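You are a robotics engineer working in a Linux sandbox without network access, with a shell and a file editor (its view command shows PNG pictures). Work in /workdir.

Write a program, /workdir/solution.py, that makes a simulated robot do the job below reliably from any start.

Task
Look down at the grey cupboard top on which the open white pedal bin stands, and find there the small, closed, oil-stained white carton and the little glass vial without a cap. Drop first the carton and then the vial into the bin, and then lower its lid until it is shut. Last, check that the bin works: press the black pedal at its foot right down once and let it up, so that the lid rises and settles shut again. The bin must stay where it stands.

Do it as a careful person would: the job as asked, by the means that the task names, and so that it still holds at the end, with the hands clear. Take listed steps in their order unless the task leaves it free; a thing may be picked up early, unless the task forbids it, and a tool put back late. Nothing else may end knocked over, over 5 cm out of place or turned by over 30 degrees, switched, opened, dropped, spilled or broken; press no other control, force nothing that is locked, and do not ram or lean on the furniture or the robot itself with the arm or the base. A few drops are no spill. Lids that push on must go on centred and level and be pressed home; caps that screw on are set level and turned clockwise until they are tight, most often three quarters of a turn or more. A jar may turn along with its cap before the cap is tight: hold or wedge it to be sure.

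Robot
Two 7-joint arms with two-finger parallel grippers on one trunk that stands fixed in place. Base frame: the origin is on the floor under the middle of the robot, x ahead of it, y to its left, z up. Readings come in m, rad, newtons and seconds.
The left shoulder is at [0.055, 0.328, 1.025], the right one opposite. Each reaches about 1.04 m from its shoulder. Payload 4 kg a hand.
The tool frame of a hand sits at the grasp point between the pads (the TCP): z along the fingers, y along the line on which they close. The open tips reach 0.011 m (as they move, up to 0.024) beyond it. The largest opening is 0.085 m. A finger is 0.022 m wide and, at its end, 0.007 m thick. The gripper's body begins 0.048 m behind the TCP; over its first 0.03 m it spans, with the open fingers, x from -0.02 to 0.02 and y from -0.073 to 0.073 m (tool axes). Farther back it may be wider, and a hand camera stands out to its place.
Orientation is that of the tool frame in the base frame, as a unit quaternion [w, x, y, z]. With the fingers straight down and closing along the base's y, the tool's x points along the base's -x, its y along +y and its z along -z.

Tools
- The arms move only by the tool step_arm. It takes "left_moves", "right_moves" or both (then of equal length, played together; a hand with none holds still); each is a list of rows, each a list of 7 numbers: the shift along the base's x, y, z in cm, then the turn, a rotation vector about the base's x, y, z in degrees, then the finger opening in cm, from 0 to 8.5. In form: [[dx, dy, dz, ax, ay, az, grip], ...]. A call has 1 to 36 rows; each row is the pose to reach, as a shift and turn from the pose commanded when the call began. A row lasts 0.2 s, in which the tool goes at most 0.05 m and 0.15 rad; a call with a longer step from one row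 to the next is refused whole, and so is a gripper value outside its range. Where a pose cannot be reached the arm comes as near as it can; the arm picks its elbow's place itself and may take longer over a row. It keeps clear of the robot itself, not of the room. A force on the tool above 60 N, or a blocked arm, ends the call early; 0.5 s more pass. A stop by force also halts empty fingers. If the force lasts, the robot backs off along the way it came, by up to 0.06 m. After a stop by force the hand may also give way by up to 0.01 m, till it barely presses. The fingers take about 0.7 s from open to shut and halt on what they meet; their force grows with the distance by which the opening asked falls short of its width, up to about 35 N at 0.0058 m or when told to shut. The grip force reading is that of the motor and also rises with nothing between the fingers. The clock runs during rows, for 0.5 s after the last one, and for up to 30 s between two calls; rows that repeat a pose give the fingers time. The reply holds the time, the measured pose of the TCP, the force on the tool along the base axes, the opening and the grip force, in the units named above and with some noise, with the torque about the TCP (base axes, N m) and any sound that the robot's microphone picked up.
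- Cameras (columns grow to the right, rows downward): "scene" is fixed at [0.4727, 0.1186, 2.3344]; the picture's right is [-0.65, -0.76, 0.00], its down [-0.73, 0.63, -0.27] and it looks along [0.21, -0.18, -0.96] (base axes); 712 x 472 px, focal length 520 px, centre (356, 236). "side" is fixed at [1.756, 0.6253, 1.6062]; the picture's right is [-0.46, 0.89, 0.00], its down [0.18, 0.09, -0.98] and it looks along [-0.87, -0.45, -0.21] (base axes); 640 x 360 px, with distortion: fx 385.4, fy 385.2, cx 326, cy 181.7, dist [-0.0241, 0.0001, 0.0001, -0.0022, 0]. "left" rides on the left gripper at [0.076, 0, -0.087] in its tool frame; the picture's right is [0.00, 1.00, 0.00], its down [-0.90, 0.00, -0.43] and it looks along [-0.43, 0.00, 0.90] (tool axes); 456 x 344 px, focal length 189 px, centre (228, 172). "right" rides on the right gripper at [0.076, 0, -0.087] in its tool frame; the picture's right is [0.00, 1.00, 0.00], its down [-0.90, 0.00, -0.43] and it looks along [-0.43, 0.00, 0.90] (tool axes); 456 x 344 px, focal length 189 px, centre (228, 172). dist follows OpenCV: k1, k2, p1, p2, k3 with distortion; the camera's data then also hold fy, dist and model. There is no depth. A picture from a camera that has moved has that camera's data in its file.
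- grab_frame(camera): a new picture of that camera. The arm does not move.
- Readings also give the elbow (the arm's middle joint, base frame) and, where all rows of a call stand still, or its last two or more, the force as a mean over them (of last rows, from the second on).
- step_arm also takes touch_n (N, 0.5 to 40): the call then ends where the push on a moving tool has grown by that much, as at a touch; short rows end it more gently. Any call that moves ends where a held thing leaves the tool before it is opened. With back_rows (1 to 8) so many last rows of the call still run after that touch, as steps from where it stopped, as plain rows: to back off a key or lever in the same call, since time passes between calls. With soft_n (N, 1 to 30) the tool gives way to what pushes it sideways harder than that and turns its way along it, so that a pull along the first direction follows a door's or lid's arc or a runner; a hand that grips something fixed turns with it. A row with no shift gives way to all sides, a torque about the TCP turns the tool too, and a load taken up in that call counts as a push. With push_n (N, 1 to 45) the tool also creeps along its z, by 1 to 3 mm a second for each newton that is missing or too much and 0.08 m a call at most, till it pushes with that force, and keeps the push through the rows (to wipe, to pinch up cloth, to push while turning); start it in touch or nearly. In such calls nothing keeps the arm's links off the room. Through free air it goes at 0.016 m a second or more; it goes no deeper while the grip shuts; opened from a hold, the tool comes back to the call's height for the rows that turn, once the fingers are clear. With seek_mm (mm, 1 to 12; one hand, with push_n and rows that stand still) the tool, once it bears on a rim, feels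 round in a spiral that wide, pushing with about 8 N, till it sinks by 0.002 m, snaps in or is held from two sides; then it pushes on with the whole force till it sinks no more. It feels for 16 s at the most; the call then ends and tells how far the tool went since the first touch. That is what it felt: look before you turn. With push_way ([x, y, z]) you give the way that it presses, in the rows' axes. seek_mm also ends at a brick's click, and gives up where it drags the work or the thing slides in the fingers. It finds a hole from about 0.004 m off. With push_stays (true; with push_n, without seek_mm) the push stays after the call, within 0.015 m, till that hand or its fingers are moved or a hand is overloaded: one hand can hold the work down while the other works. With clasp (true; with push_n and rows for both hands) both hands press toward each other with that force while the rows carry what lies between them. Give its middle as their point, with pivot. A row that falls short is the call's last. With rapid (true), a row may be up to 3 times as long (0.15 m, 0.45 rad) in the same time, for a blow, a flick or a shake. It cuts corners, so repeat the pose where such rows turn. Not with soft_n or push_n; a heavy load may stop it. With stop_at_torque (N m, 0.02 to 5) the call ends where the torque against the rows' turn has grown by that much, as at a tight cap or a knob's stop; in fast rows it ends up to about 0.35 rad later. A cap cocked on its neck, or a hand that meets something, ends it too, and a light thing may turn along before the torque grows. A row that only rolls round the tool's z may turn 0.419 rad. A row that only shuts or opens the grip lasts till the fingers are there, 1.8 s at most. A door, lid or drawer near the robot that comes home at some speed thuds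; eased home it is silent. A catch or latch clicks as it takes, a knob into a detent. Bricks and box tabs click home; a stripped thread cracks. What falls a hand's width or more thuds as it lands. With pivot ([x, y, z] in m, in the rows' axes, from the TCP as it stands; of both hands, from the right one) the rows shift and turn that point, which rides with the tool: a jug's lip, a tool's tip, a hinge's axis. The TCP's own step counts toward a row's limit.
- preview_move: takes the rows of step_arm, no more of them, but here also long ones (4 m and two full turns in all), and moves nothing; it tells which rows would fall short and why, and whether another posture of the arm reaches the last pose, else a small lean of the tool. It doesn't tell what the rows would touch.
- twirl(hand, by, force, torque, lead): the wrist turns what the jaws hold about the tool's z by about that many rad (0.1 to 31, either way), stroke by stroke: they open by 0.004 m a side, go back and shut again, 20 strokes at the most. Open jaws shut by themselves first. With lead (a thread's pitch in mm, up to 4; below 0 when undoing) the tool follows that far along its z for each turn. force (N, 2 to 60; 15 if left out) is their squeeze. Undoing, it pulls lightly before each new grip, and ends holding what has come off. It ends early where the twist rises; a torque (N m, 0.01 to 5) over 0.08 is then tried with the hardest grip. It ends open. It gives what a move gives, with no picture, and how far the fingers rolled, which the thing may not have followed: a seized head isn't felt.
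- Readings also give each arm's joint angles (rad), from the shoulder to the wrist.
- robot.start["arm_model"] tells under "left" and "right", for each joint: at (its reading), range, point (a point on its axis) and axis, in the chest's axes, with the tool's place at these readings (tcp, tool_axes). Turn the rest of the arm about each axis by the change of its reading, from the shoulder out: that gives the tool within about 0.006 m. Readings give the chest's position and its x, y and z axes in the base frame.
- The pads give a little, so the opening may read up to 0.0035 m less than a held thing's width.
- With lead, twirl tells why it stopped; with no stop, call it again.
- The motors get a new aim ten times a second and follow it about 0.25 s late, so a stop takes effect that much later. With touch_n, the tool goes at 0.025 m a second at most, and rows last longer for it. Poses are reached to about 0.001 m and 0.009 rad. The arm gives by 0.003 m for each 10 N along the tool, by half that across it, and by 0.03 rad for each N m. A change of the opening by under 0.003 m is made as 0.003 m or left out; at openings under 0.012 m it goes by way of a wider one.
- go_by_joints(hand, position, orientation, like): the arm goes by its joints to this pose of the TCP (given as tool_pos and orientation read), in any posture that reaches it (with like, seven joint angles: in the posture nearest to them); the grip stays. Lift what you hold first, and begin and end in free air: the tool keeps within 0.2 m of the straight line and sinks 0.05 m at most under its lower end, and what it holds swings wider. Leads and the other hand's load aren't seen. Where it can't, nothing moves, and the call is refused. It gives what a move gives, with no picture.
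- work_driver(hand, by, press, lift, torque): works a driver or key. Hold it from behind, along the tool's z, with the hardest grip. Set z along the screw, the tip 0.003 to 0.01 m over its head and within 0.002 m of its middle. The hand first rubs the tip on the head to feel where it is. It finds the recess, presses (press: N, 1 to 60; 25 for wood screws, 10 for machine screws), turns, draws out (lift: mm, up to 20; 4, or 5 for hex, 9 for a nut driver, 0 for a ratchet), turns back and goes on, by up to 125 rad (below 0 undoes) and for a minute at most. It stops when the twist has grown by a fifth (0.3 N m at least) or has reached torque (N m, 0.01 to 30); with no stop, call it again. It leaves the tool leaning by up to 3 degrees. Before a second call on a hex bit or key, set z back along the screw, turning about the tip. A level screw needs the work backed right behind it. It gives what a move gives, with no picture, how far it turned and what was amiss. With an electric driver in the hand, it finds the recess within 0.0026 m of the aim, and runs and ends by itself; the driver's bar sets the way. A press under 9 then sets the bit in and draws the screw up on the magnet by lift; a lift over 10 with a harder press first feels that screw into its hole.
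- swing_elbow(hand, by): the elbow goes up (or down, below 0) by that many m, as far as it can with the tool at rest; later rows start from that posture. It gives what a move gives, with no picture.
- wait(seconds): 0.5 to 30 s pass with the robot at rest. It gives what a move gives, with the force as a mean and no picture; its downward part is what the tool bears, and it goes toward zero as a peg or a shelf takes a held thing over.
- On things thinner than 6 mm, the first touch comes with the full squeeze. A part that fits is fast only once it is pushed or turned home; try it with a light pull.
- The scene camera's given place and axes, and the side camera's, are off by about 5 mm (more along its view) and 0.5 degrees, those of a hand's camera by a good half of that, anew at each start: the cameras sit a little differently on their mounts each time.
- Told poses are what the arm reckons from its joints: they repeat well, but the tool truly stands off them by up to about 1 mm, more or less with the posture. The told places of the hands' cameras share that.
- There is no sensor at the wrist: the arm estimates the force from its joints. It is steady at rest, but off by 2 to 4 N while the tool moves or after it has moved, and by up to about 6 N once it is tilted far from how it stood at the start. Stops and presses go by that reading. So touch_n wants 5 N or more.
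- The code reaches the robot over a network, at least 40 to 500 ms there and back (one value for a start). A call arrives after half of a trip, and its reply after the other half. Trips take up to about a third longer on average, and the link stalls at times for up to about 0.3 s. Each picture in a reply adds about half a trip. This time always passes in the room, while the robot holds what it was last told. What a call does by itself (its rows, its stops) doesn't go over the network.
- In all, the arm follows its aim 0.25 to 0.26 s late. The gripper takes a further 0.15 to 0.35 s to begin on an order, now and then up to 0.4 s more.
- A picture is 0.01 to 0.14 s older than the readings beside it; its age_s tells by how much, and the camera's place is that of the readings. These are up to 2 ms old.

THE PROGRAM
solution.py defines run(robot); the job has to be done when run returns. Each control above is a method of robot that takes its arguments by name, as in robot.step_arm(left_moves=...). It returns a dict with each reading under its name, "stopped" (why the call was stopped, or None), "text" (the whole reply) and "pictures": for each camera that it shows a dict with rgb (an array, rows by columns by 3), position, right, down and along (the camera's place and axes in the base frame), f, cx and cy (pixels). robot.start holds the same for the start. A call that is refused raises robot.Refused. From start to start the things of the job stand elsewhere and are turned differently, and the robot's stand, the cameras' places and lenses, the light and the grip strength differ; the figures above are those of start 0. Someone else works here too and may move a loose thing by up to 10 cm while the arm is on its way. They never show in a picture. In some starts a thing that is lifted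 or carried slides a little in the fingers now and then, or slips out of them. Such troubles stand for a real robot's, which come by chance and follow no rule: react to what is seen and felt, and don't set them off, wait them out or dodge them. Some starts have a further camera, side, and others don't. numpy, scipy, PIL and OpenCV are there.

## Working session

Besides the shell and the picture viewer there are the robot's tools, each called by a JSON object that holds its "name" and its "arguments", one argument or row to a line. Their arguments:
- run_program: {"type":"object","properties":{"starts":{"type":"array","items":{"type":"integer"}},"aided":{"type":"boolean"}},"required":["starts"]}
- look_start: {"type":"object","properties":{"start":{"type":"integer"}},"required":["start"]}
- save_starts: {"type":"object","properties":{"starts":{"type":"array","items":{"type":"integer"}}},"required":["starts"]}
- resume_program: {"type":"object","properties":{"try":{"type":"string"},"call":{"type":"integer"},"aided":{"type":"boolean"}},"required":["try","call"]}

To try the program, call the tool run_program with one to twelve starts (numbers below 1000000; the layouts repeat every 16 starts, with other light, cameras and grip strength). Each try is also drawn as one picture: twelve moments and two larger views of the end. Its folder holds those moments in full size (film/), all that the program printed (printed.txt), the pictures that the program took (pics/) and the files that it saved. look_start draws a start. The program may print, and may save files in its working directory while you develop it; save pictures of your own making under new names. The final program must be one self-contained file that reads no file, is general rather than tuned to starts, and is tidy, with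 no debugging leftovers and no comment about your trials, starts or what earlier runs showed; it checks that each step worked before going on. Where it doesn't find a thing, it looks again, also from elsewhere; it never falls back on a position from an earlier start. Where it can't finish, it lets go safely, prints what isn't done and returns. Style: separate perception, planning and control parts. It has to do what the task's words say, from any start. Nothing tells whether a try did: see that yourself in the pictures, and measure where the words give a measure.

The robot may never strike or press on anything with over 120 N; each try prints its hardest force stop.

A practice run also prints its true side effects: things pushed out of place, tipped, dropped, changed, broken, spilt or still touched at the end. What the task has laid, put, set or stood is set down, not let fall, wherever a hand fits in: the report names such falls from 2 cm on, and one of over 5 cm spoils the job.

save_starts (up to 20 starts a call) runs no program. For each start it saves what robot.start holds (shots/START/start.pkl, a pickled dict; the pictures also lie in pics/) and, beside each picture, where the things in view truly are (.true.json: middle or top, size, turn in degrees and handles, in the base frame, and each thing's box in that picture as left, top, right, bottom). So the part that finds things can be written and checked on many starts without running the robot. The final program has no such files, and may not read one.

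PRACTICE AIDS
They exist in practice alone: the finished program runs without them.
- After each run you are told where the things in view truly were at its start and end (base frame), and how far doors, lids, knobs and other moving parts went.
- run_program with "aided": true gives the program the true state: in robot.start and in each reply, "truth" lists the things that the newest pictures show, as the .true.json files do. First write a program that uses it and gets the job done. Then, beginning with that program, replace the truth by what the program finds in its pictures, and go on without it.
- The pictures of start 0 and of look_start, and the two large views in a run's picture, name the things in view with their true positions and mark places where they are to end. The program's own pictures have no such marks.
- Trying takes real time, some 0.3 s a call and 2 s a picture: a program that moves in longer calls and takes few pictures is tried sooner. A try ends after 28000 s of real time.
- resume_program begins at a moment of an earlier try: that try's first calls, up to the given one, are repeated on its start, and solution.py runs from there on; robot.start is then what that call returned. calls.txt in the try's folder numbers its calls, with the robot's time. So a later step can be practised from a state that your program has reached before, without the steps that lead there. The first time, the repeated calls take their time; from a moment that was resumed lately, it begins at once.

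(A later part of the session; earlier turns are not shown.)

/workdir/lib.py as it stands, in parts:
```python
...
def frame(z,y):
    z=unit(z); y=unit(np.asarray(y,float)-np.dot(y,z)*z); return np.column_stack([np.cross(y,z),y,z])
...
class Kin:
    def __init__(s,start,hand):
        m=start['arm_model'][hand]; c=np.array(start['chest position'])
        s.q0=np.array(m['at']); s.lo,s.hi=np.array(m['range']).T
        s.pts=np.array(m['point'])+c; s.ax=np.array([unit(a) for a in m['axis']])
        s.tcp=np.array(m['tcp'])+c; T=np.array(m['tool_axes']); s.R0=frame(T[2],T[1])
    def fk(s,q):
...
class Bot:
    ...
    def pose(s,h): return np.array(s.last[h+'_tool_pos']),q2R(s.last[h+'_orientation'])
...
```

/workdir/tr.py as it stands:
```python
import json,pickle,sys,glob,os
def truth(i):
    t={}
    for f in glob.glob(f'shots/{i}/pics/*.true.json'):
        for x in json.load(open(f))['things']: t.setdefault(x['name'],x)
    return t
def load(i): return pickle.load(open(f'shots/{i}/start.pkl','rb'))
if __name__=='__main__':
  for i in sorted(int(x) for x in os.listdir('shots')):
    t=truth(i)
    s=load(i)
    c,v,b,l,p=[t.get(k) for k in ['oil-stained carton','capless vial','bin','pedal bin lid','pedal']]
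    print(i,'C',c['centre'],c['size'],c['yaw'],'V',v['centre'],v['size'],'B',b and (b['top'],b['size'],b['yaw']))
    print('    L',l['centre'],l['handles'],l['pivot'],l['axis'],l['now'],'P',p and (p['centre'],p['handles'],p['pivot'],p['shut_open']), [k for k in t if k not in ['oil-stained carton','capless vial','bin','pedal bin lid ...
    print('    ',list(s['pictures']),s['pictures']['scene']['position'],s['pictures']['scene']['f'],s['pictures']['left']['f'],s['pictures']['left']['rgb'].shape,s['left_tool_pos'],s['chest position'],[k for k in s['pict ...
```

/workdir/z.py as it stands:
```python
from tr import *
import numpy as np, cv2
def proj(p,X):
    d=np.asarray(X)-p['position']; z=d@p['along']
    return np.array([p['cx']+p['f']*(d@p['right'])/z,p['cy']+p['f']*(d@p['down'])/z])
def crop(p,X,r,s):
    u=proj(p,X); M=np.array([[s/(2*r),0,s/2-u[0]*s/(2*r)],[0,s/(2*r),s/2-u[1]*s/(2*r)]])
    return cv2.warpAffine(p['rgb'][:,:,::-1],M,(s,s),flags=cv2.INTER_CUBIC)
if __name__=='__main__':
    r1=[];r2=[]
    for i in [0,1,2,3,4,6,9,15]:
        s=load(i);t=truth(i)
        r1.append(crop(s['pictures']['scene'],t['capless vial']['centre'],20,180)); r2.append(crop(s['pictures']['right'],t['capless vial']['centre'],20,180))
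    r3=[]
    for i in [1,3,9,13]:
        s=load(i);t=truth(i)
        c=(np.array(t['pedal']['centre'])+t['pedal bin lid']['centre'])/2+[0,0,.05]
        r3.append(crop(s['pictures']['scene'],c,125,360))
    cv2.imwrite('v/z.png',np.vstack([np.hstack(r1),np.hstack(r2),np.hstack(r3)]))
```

View /workdir/v/z.png

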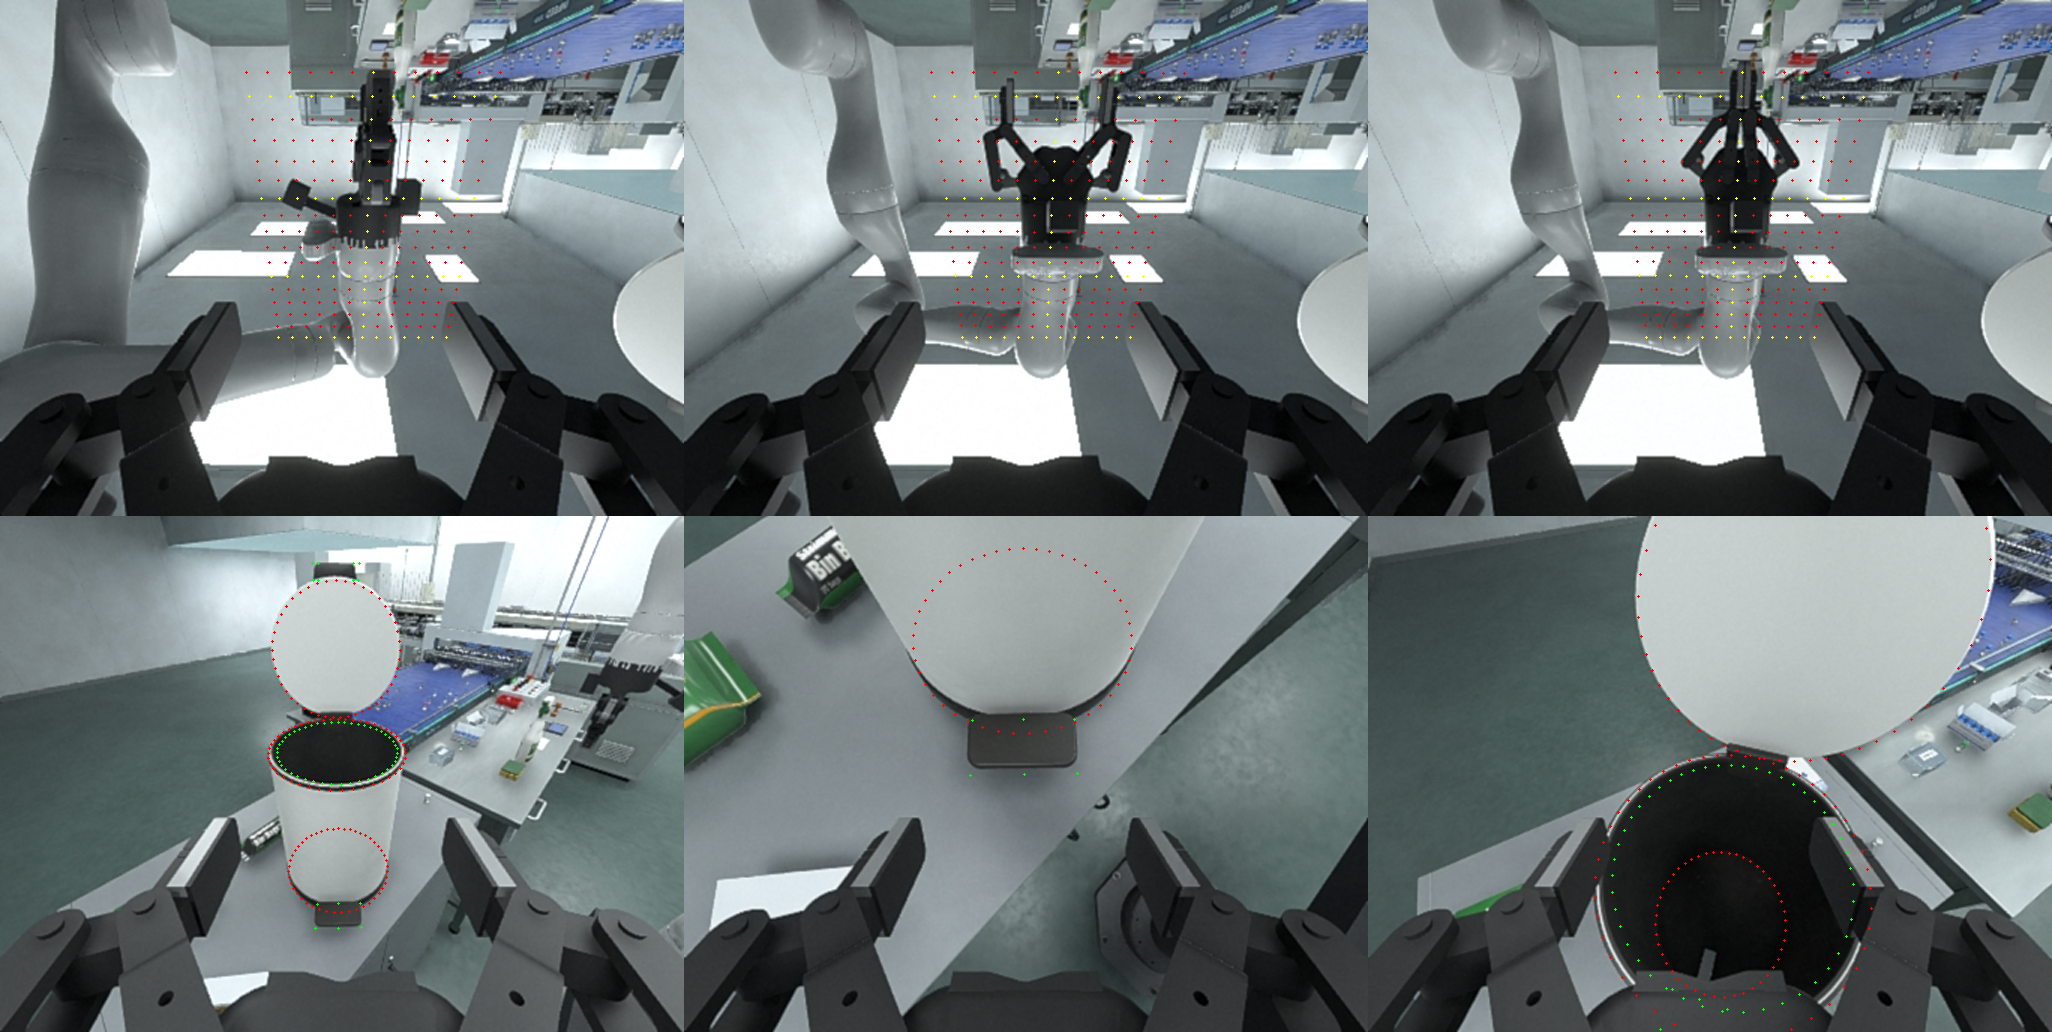

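```bash
cd /workdir; mkdir -p parts; cat > parts/0_head.py <<'E'
"""Drop a carton and a vial into a pedal bin, lower its lid and try its pedal.

Parts: geometry, perception (pictures to places), planning (places to paths),
control (paths to robot calls) and the job itself. Metres and radians throughout.
"""
from dataclasses import dataclass, field, replace
from itertools import product

import cv2
import numpy as np
from scipy import ndimage
from scipy.optimize import least_squares
from scipy.spatial.transform import Rotation

HANDS = ("left", "right")
UP = np.array([0.0, 0.0, 1.0])
DEG = np.pi / 180

# Sizes of the things of the job.
CUPBOARD_HEIGHT = 0.86          # first guess, measured again together with the bin
BIN_RADIUS = 0.125
BIN_INNER_RADIUS = 0.11
BIN_HEIGHT = 0.345
HINGE_HEIGHT = 0.349
LID_OPEN = 94 * DEG
LID_DOME = 0.03
TAB_LENGTH, TAB_WIDTH = 0.024, 0.08
PEDAL_NEAR, PEDAL_FAR, PEDAL_WIDTH = 0.128, 0.176, 0.09
PEDAL_HEIGHT, PEDAL_TRAVEL = 0.044, 0.028
CARTON_SIZE = (0.118, 0.038, 0.041)
VIAL_SIZE = (0.016, 0.016, 0.034)


class Trouble(Exception):
    """A step could not be done."""


# ---------------------------------------------------------------- geometry

def unit(v):
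    v = np.asarray(v, float)
    return v / np.linalg.norm(v, axis=-1, keepdims=True)


def level(azimuth):
    """Horizontal unit vector(s) at this azimuth."""
    return np.stack([np.cos(azimuth), np.sin(azimuth), np.zeros_like(azimuth, float)], -1)


def azimuth_of(v):
    return np.arctan2(v[..., 1], v[..., 0])


def wrapped(angle, period=2 * np.pi):
    return (angle + period / 2) % period - period / 2


def turned(rotvec):
    return Rotation.from_rotvec(rotvec).as_matrix()


def turn_between(a, b):
    """Rotation vector(s), in base axes, from orientation a to b."""
    return Rotation.from_matrix(b @ np.swapaxes(a, -1, -2)).as_rotvec()


def tool_frame(pointing, closing):
    """Tool orientation with its z along pointing and its y as near to closing as can be."""
    z = unit(pointing)
    x = unit(np.cross(closing, z))
    return np.column_stack([x, np.cross(z, x), z])


def leaning(azimuth, tilt, flip):
    """Tool tilted from straight down toward an azimuth, closing level; flip is 1 or -1."""
    pointing = np.sin(tilt) * level(azimuth) - np.cos(tilt) * UP
    return tool_frame(pointing, flip * level(azimuth + np.pi / 2))


@dataclass(frozen=True)
class Bin:
    foot: np.ndarray        # middle of its underside, on the cupboard top
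    heading: float          # azimuth from there toward the pedal
    lid: float = LID_OPEN

    @property
    def front(self):
        return level(self.heading)

    @property
    def across(self):
        return level(self.heading + np.pi / 2)

    @property
    def mouth(self):
        return self.foot + BIN_HEIGHT * UP

    @property
    def pedal(self):
        return self.foot + (PEDAL_NEAR + PEDAL_FAR) / 2 * self.front + PEDAL_HEIGHT * UP

    def lid_frame(self, angle=None):
        """Middle of the lid's underside, the way from there to its tab, and its normal."""
        angle = self.lid if angle is None else angle
        outward = np.cos(angle) * self.front + np.sin(angle) * UP
        normal = np.cos(angle) * UP - np.sin(angle) * self.front
        hinge = self.foot - BIN_RADIUS * self.front + HINGE_HEIGHT * UP
        return hinge + BIN_RADIUS * outward, outward, normal

    def wall_distance(self, points):
        d = points - self.mouth
        radial = np.hypot(d[..., 0], d[..., 1])
        beside = np.maximum(radial - BIN_RADIUS, BIN_INNER_RADIUS - radial)
        return np.hypot(np.maximum(beside, 0), np.maximum(d[..., 2], 0))

    def lid_distance(self, points):
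        middle, outward, normal = self.lid_frame()
        d = points - middle
        along, side, above = d @ outward, d @ self.across, d @ normal
        radial = np.hypot(along, side)
        thickness = LID_DOME * (1 - 0.5 * np.minimum(radial / BIN_RADIUS, 1) ** 2)
        disc = np.hypot(np.maximum(radial - BIN_RADIUS, 0),
                        np.maximum(np.maximum(above - thickness, -above), 0))
        tab = np.hypot(np.maximum(np.abs(along - BIN_RADIUS) - TAB_LENGTH, 0),
                       np.hypot(np.maximum(np.abs(side) - TAB_WIDTH / 2, 0), above))
        return np.minimum(disc, tab)

    def pedal_distance(self, points):
        d = points - self.pedal
        outside = np.stack([np.abs(d @ self.front) - (PEDAL_FAR - PEDAL_NEAR) / 2,
                            np.abs(d @ self.across) - PEDAL_WIDTH / 2, d[..., 2]], -1)
        return np.linalg.norm(np.maximum(outside, 0), axis=-1)

    def hides(self, eye, points):
        """Whether the bin or its lid stands between the eye and each of the points."""
        ray = points - eye
        flat, offset = ray[..., :2], self.foot[:2] - eye[:2]
        square = np.maximum((flat ** 2).sum(-1), 1e-12)
        nearest = flat @ offset / square
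        half = np.sqrt(np.maximum(nearest ** 2 - (offset @ offset - (BIN_RADIUS + 0.005) ** 2) / square, 0))
        leaves = np.minimum(nearest + half, 1)
        body = (half > 0) & (nearest - half < 1) & (leaves > 0) \
            & (eye[2] + leaves * ray[..., 2] < self.mouth[2] + 0.005)
        middle, _, normal = self.lid_frame()
        share = np.clip((middle - eye) @ normal / (ray @ normal + 1e-9), 0, 1)
        return body | (self.lid_distance(eye + share[..., None] * ray) < 0.015)


@dataclass(frozen=True)
class Thing:
    name: str
    foot: np.ndarray        # middle of where it rests
    yaw: float              # azimuth of its length
    size: tuple             # length, width and height as it rests

    @property
    def middle(self):
        return self.foot + self.size[2] / 2 * UP

    @property
    def round(self):
        return self.size[0] == self.size[1]

    def distance(self, points):
        """Horizontal distance of points from its footprint."""
        d = points - self.foot
        along = np.abs(d @ level(self.yaw)) - self.size[0] / 2
        side = np.abs(d @ level(self.yaw + np.pi / 2)) - self.size[1] / 2
        return np.hypot(np.maximum(along, 0), np.maximum(side, 0))

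E
cat > parts/2_planning.py <<'E'

# ---------------------------------------------------------------- planning

FINGER_WIDTH, FINGER_THICKNESS = 0.022, 0.007
FULL_OPENING = 0.085
CAMERA_IN_TOOL = np.array([0.076, 0.0, -0.087])
CLEAR_SIGHT = unit([-0.22, 0.0, 1.0])       # a line of sight that passes over the fingers
FINGER_BALLS = 8                            # the first balls of the hand's shape
LIMIT_MARGIN = 0.08
CLUTTER_HEIGHT = 0.10                       # of whatever else lies on the cupboard top
SURROUNDINGS_HEIGHT = 0.27                  # of whatever stands round the cupboard
WANTED_CLEARANCE = 0.035


def tip_reach(opening):
    """How far the fingertips reach beyond the TCP."""
    return 0.024 - 0.013 * (opening / FULL_OPENING) ** 2


def hand_shape(opening):
    """Balls (x, y, z, radius) that cover hand and wrist in the tool frame, fingers first."""
    half, tip = opening / 2, tip_reach(opening)
    mirrored = [(0.005, half + 0.004, tip - 0.006, 0.007), (-0.005, half + 0.004, tip - 0.006, 0.007),
                (0, half + 0.005, tip - 0.022, 0.012), (0, half + 0.009, tip - 0.042, 0.017),
                (0, 0.03 + half * 0.65, tip - 0.064, 0.021), (0, 0.043 + half * 0.3, -0.076, 0.021),
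                (0.055, 0.028, -0.155, 0.028)]
    single = [(0, 0, -0.072, 0.026), (0, 0, -0.097, 0.041), (0, 0, -0.135, 0.045), (0.078, 0, -0.096, 0.027),
              (-0.045, 0, -0.102, 0.025), (0, 0, -0.18, 0.05), (0, 0, -0.225, 0.052), (0, 0, -0.27, 0.06)]
    return np.array([(x, s * y, z, r) for x, y, z, r in mirrored for s in (1, -1)] + single)


def lowest_tip(orientation, opening):
    """The lowest corner of the fingertips, from the TCP, while they shut from this opening."""
    corners = np.array([(x * FINGER_WIDTH / 2, y * (w / 2 + FINGER_THICKNESS), tip_reach(w))
                        for x, y, w in product((1, -1), (1, -1), (0, opening / 2, opening))]) @ orientation.T
    return corners[corners[:, 2] < corners[:, 2].min() + 1e-4].mean(0)


class Arm:
    """Kinematics of one arm, for many postures (rows of joint angles) at once."""

    def __init__(self, model, chest):
        self.zero = np.array(model["at"])
        self.low, self.high = np.array(model["range"]).T
        self.points, self.axes = np.array(model["point"]) + chest, unit(model["axis"])
        self.tcp = np.array(model["tcp"]) + chest
        self.orientation = tool_frame(model["tool_axes"][2], model["tool_axes"][1])
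        self.shoulder = self.points[1]
        self.crosses = [np.cross(np.eye(3), axis) for axis in self.axes]

    def forward(self, q):
        """Position and orientation of the TCP, and a point and the axis of each joint."""
        rot, shift = np.tile(np.eye(3), (len(q), 1, 1)), np.zeros((len(q), 3))
        points, axes = [], []
        for point, axis, cross, angle in zip(self.points, self.axes, self.crosses, (q - self.zero).T):
            points.append(rot @ point + shift)
            axes.append(rot @ axis)
            angle = angle[:, None, None]
            rot = rot @ (np.eye(3) + np.sin(angle) * cross + (1 - np.cos(angle)) * (cross @ cross))
            shift = points[-1] - rot @ point
        return rot @ self.tcp + shift, rot @ self.orientation, np.stack(points, 1), np.stack(axes, 1)

    def solve(self, position, orientation, q, rounds):
        """Follow to the poses with least joint motion, as the arm does; tell which are reached well."""
        for done in range(rounds + 1):
            at, rot, points, axes = self.forward(q)
            error = np.hstack([position - at, 0.3 * turn_between(rot, orientation)])
            if done == rounds:
                break
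            jacobian = np.concatenate([np.cross(axes, at[:, None] - points), 0.3 * axes], 2)
            normal = np.swapaxes(jacobian, 1, 2) @ jacobian + 1e-4 * np.eye(6)
            step = (jacobian @ np.linalg.solve(normal, error[..., None]))[..., 0]
            step *= 0.4 / np.maximum(np.abs(step).max(1, keepdims=True), 0.4)
            q = np.clip(q + step, self.low, self.high)
        within = ((q > self.low + LIMIT_MARGIN) & (q < self.high - LIMIT_MARGIN)).all(1)
        return q, within & (q[:, 3] > 0.3) & (np.linalg.norm(error, axis=1) < 0.003)

    def seeds(self, present, toward):
        """Postures to start a search from: the present one, and elbow-up ones that face a point."""
        first = np.sign(self.axes[0, 2]) * azimuth_of(toward - self.shoulder)
        facing = [(first + swing, 0.5, swing, 1.4, 0, 1.0, roll)
                  for swing, roll in product((-0.7, 0, 0.7), (-2.2, 0, 2.2))]
        return np.vstack([present, facing])

    def balls(self, q, opening):
        """Centres and radii of balls that cover the hand and the arm's links."""
        at, rot, points, _ = self.forward(q)
        hand = hand_shape(opening)
        links = [points[:, a] + share * (points[:, b] - points[:, a])
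                 for a, b, shares in ((1, 3, (0.4, 0.6, 0.8, 1)), (3, 5, (0.2, 0.4, 0.6, 0.8, 1)))
                 for share in shares]
        centres = np.concatenate([at[:, None] + hand[:, :3] @ np.swapaxes(rot, 1, 2), np.stack(links, 1)], 1)
        return centres, np.concatenate([hand[:, 3], np.full(len(links), 0.068)])


@dataclass(frozen=True)
class Room:
    """What a moving arm has to keep clear of."""
    bin: Bin
    top: "TopMap"
    other_arm: tuple        # centres and radii
    opening: float = FULL_OPENING
    touches: tuple = ()     # what the fingers may touch: "top", "lid", "wall", "pedal"

    def clearance(self, centres, radii):
        """The least gap for each set of balls."""
        height = centres[..., 2] - self.bin.foot[2]
        to_clutter, to_surroundings = self.top.distances(centres)
        mast = np.hypot(centres[..., 0], centres[..., 1])
        distances = {
            "top": height,
            "clutter": np.hypot(to_clutter, np.maximum(height - CLUTTER_HEIGHT, 0)),
            "surroundings": np.hypot(to_surroundings, np.maximum(height - SURROUNDINGS_HEIGHT, 0)),
            "wall": self.bin.wall_distance(centres),
            "lid": self.bin.lid_distance(centres),
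            "pedal": self.bin.pedal_distance(centres),
            "mast": np.minimum(mast - 0.05, np.hypot(mast, centres[..., 2] - 1.6) - 0.13),
        }
        for name in self.touches:
            distances[name][:, :FINGER_BALLS] = np.inf
        others, other_radii = self.other_arm
        squares = (centres ** 2).sum(-1)[..., None] - 2 * centres @ others.T + (others ** 2).sum(-1)
        distances["arm"] = (np.sqrt(np.maximum(squares, 0)) - other_radii).min(-1) - 0.02
        return (np.minimum.reduce(list(distances.values())) - radii).min(1)


def tightness(clearance):
    """Cost of passing with this clearance."""
    return np.where(clearance > 0, 3 * np.maximum(1 - clearance / WANTED_CLEARANCE, 0) ** 2, np.inf)


@dataclass
class Plan:
    """Tool poses to pass through in straight legs, and the arm's posture at the first and last."""
    poses: list
    cost: float = 0.0
    hand: str = None
    first: np.ndarray = None
    last: np.ndarray = None
    route: list = field(default_factory=list)       # postures that lead to the first one
    notes: dict = field(default_factory=dict)


def follow(arm, q, paths, rooms, load=None):
    """Play equally long lists of poses from postures q, with one room for each leg.

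    load gives balls (x, y, z, radius) in the tool frame for each path.
    Returns the last postures and the costs, which are infinite where a path fails.
    """
    positions = np.array([[p for p, _ in path] for path in paths])
    orientations = np.array([[r for _, r in path] for path in paths])
    q, cost = q.copy(), np.zeros(len(q))
    for leg, room in enumerate(rooms):
        shift = positions[:, leg + 1] - positions[:, leg]
        turn = turn_between(orientations[:, leg], orientations[:, leg + 1])
        steps = int(1 + max(np.linalg.norm(shift, axis=1).max() / 0.04, np.linalg.norm(turn, axis=1).max() / 0.25))
        for share in np.arange(1, steps + 1) / steps:
            alive = np.flatnonzero(np.isfinite(cost))
            if not len(alive):
                return q, cost
            at = positions[alive, leg] + share * shift[alive]
            rot = turned(share * turn[alive]) @ orientations[alive, leg]
            moved, reached = arm.solve(at, rot, q[alive], 2)
            reached &= np.abs(moved - q[alive]).max(1) < 0.45
            centres, radii = arm.balls(moved, room.opening)
            if load is not None:
                held = at[:, None] + load[alive, :, :3] @ np.swapaxes(rot, 1, 2)
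                centres, radii = np.concatenate([centres, held], 1), np.concatenate([radii, load[0, :, 3]])
            strain = np.maximum(0.7 - moved[:, 3], 0) * 3
            here = np.where(reached, tightness(room.clearance(centres, radii)) + strain, np.inf)
            q[alive], cost[alive] = moved, np.maximum(cost[alive], here)
    return q, cost


def feasible(arm, hand, present, plans, rooms):
    """The plans that this arm can follow, each in every posture that serves, cheapest first."""
    if not plans:
        return []
    seeds = arm.seeds(present, np.mean([plan.poses[0][0] for plan in plans], 0))
    plans = [plan for plan in plans
             if all(np.linalg.norm(p - 0.31 * r[:, 2] - arm.shoulder) < 0.73 for p, r in plan.poses)]
    if not plans:
        return []
    q = np.tile(seeds, (len(plans), 1))
    plans = [plan for plan in plans for _ in seeds]
    q, reached = arm.solve(np.array([plan.poses[0][0] for plan in plans]),
                           np.array([plan.poses[0][1] for plan in plans]), q, 16)
    cost = tightness(replace(rooms[0], touches=()).clearance(*arm.balls(q, rooms[0].opening)))
    elbow = arm.forward(q)[2][:, 3, 2] - arm.shoulder[2]
    cost += 4 * np.maximum(0.25 - elbow, 0) + 0.15 * np.linalg.norm(q - present, axis=1)
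    keep = np.flatnonzero(reached & np.isfinite(cost) & (elbow > 0.05))
    if not len(keep):
        return []
    last, on_the_way = follow(arm, q[keep], [plans[i].poses for i in keep], rooms[:len(plans[0].poses) - 1])
    found = [replace(plans[i], hand=hand, first=q[i], last=end, cost=plans[i].cost + cost[i] + more)
             for i, end, more in zip(keep, last, on_the_way) if np.isfinite(more)]
    return sorted(found, key=lambda plan: plan.cost)


def joint_route(arm, room, start, goal, rng):
    """Postures that lead from start to goal through free air, or None."""
    def leg_costs(a, b):
        shares = np.linspace(0, 1, 24)[:, None, None]
        centres, radii = arm.balls((a + shares * (b - a)).reshape(-1, 7), room.opening)
        gaps = room.clearance(centres, radii).reshape(len(shares), -1)
        travel = np.linalg.norm(np.diff(centres[:, 0].reshape(len(shares), -1, 3), axis=0), axis=2).sum(0)
        return tightness(gaps.min(0) - slack) + 2 * travel + 0.2 * np.linalg.norm(b - a, axis=-1)

    at_ends = room.clearance(*arm.balls(np.array([start, goal]), room.opening)).min()
    slack = min(0.015, at_ends - 0.003)
    for spread in (0.35, 0.6, 0.9):
        vias = start + rng.uniform(0.15, 0.85, (200, 1)) * (goal - start) + rng.normal(0, spread, (200, 7))
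        vias = np.clip(vias, arm.low + 2 * LIMIT_MARGIN, arm.high - 2 * LIMIT_MARGIN)
        vias[0] = (start + goal) / 2
        costs = leg_costs(start, vias) + leg_costs(vias, goal)
        costs[1:] += 0.5
        best = np.argmin(costs)
        if np.isfinite(costs[best]):
            corners = [start, goal] if best == 0 else [start, vias[best], goal]
            return [q for a, b in zip(corners, corners[1:]) for q in nearly_straight(arm, a, b)]
    return None


def nearly_straight(arm, a, b):
    """Split a joint move into pieces over which the tool keeps near a straight line."""
    path = arm.forward(a + np.linspace(0, 1, 9)[:, None] * (b - a))[0]
    if np.linalg.norm(path - np.linspace(path[0], path[-1], 9), axis=1).max() < 0.04:
        return [b]
    return nearly_straight(arm, a, (a + b) / 2) + nearly_straight(arm, (a + b) / 2, b)


def look_plans(arm, bin_, target, distances, slants):
    """Poses from which the hand camera sees a point, from one of the distances and slants."""
    plans = []
    ahead = azimuth_of(target - arm.shoulder)
    for (far, distance), (steep, slant), swing, flip in product(
            enumerate(distances), enumerate(slants), np.array([0, -25, 25, -50, 50]) * DEG, (1, -1)):
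        rot = leaning(ahead + swing, slant + flip * np.arcsin(CLEAR_SIGHT[0]), flip)
        eye = target - distance * rot @ CLEAR_SIGHT
        inside = np.linalg.norm((target - bin_.foot)[:2]) < BIN_RADIUS
        if inside or not bin_.hides(eye, target + 0.04 * level(np.arange(6) * np.pi / 3)).any():
            plans.append(Plan([(eye - rot @ CAMERA_IN_TOOL, rot)], 0.5 * (far + steep) + 0.5 * abs(swing)))
    return plans


def park_plans(arm):
    """Poses beside the robot, out of the other arm's way."""
    side = np.sign(arm.shoulder[1])
    return [Plan([(arm.shoulder + 0.36 * level(side * swing) + 0.3 * UP,
                   leaning(side * swing, 25 * DEG, flip))], abs(swing - 35 * DEG))
            for swing, flip in product(np.array([35, 20, 55]) * DEG, (1, -1))]


def grip_opening(thing):
    return min(thing.size[1] + 0.036, FULL_OPENING)


def grip_pose(thing, orientation):
    """The TCP's pose for gripping a thing low down, with the fingertips just clear of the top."""
    gap = max(0.004, thing.size[2] - 0.034)
    position = thing.foot - 0.009 * orientation[:, 2]
    position[2] = thing.foot[2] + gap - lowest_tip(orientation, grip_opening(thing))[2]
    return position, orientation


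def backed_off(pose, distance):
    return pose[0] - distance * pose[1][:, 2], pose[1]


def raised(pose, height):
    return pose[0] + height * UP, pose[1]


HOVER, NEAR, LIFT = 0.14, 0.06, 0.12


def grip_plans(arm, bin_, thing):
    """Ways to come down on a thing, closing across its width, and lift it."""
    ahead = azimuth_of(thing.foot - arm.shoulder)
    if thing.round:
        ways, leans = ahead + np.arange(-90, 91, 22.5) * DEG, (0,)
    else:
        ways, leans = (thing.yaw, thing.yaw + np.pi), np.array([0, -10, 10, -20, 20, -32, 32]) * DEG
    plans = []
    for way, tilt, lean, flip in product(ways, np.array([0, 12, 24, 36, 48, 60]) * DEG, leans, (1, -1)):
        grip = grip_pose(thing, turned(lean * level(way)) @ leaning(way, tilt, flip))
        hover = backed_off(grip, HOVER)
        if not bin_.hides(hover[0] + hover[1] @ CAMERA_IN_TOOL, thing.foot[None]).any():
            plans.append(Plan([hover, grip, raised(grip, LIFT)], 1.2 * tilt ** 2 + 6 * abs(lean)))
    return plans


def load_shape(thing, grip):
    """Balls (x, y, z, radius) that cover a gripped thing, in the tool frame."""
    axis = UP if thing.size[2] > thing.size[0] else level(thing.yaw)
    thin, _, long = sorted(thing.size)
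    centres = thing.middle + np.outer((-1, 0, 1), axis) * (long - thin) / 2
    return np.column_stack([(centres - grip[0]) @ grip[1], np.full(3, 0.8 * thin)])


def with_carry(arm, room, thing, grips):
    """Extend grip plans by the way up beside the bin, over its rim and down into its mouth."""
    bin_ = room.bin
    ahead = azimuth_of(bin_.foot - arm.shoulder)
    from_bin = azimuth_of(thing.foot - bin_.foot)
    toward_robot = np.sign(wrapped(ahead + np.pi - from_bin))
    carries = []
    for round_by, swing, tilt, flip, depth in product(
            np.array([0, 30, 60]) * DEG, np.array([0, -35, 35]) * DEG,
            np.array([35, 50, 65]) * DEG, (1, -1), (0.04, -0.01)):
        rot = leaning(ahead + swing, tilt, flip)
        release = bin_.mouth - 0.01 * level(ahead) + 0.01 * bin_.front - depth * UP
        beside = bin_.mouth + 0.23 * level(from_bin + toward_robot * round_by) + 0.1 * UP
        above = release + (depth + 0.1) * UP
        carries.append(Plan([(beside, rot), (above, rot), (release, rot)], round_by + 0.5 * tilt - 8 * depth))
    pairs = [(grip, carry) for grip in grips for carry in carries
             if np.linalg.norm(turn_between(grip.poses[-1][1], carry.poses[0][1])) < 130 * DEG]
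    if not pairs:
        return []
    last, costs = follow(arm, np.array([grip.last for grip, _ in pairs]),
                         [grip.poses[-1:] + carry.poses for grip, carry in pairs], [room] * 3,
                         np.array([load_shape(thing, grip.poses[1]) for grip, _ in pairs]))
    best = {}
    for (grip, carry), end, cost in zip(pairs, last, costs):
        cost += grip.cost + carry.cost + 0.1 * np.linalg.norm(end - grip.last)
        if np.isfinite(cost) and (id(grip) not in best or cost < best[id(grip)].cost):
            best[id(grip)] = replace(grip, poses=grip.poses + carry.poses, last=end, cost=cost)
    return list(best.values())


FORK_OPENING = 0.07
FORK_ANGLES = np.array([94, 86, 78, 70, 62, 54, 46, 38, 30, 23, 16, 10, 5, 0]) * DEG


def fork_poses(bin_, side, rim_angle, slant, skew, end_slant, end_skew, flip):
    """Take the lid's edge between the open fingers and bring it down, ending under its tab.

    The upper finger pulls the lid over its balance and the lower one then bears it. The fork comes
    from one side, rim_angle away from the tab, and slides round to the tab on the way down. slant
    turns the tool from the hinge's direction toward the hinge, skew out of the lid's plane.
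    """
    poses = []
    for angle in FORK_ANGLES:
        early = np.clip((angle - 23 * DEG) / (57 * DEG), 0, 1)
        pulling = np.clip((angle - 30 * DEG) / (24 * DEG), 0, 1)
        on_lid = np.clip((angle - 16 * DEG) / (14 * DEG), 0, 1)
        middle, outward, normal = bin_.lid_frame(angle)
        slanted, skewed = end_slant + early * (slant - end_slant), end_skew + early * (skew - end_skew)
        in_plane = -side * np.cos(slanted) * bin_.across - np.sin(slanted) * outward
        rot = tool_frame(np.cos(skewed) * in_plane + np.sin(skewed) * normal, flip * normal)
        upward = flip * rot[:, 1]
        radial = np.cos(early * rim_angle) * outward + side * np.sin(early * rim_angle) * bin_.across
        under_lid = BIN_RADIUS - 0.02 - pulling * max(FORK_OPENING * upward @ radial, 0)
        under_tab = BIN_RADIUS + 0.005 + FINGER_WIDTH / 2 * np.cos(slanted)
        lower_tip = middle + (under_tab + on_lid * (under_lid - under_tab)) * radial - 0.024 * pulling * normal
        poses.append((lower_tip + FORK_OPENING / 2 * upward - tip_reach(FORK_OPENING) * rot[:, 2], rot))
    free = raised(poses[-1], -0.018)
    return [backed_off(poses[0], 0.1)] + poses + [free, backed_off(free, 0.09)]


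def lid_plans(bin_):
    plans = []
    for side, rim_angle, slant, skew, end_slant, end_skew, flip in product(
            (1, -1), (90, 65), (0, 25, -20), (0, 15, 30), (45, 70, 90), (0, -15), (1, -1)):
        angles = np.array([rim_angle, slant, skew, end_slant, end_skew]) * DEG
        plans.append(Plan(fork_poses(bin_, side, *angles, flip), 3 * abs(angles[2])))
    return plans


def lid_rooms(room):
    angles = [FORK_ANGLES[0], *FORK_ANGLES[1:], 0, 0]
    return [replace(room, bin=replace(room.bin, lid=angle), opening=FORK_OPENING, touches=("lid", "wall"))
            for angle in angles]


PEDAL_GAP = 0.012


def pedal_plans(bin_):
    """Ways to set the shut fingertips just over the pedal and push it straight down."""
    plans = []
    for swing, tilt, flip in product(np.arange(-75, 76, 25) * DEG, np.arange(15, 66, 10) * DEG, (1, -1)):
        rot = leaning(bin_.heading + np.pi + swing, tilt, flip)
        over = bin_.pedal + 0.004 * bin_.front + PEDAL_GAP * UP - lowest_tip(rot, 0), rot
        plans.append(Plan([backed_off(over, 0.12), over, raised(over, -PEDAL_GAP - PEDAL_TRAVEL)],
                          1.5 * tilt + 0.5 * abs(swing)))
    return plans

E
python3 - <<'E'
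from tr import *
from z import proj
import numpy as np,cv2
ims=[]
for i,c in [(4,'scene'),(5,'scene'),(1,'side')]:
    p=load(i)['pictures'][c]; im=p['rgb'][:,:,::-1].copy()
    for z in np.arange(0.8,1.81,0.1):
        u=proj(p,[0,0,z]); cv2.circle(im,(int(u[0]),int(u[1])),2,(0,0,255) if abs(z-1.6)>.01 else (0,255,255),-1)
    for a in np.arange(0,6.28,0.3):
        u=proj(p,[0.13*np.cos(a),0.13*np.sin(a),1.6]); cv2.circle(im,(int(u[0]),int(u[1])),1,(0,255,0),-1)
    ims.append(im[:360,:520])
cv2.imwrite('v/z.png',np.hstack(ims))
E
```

```text
(no output)
```

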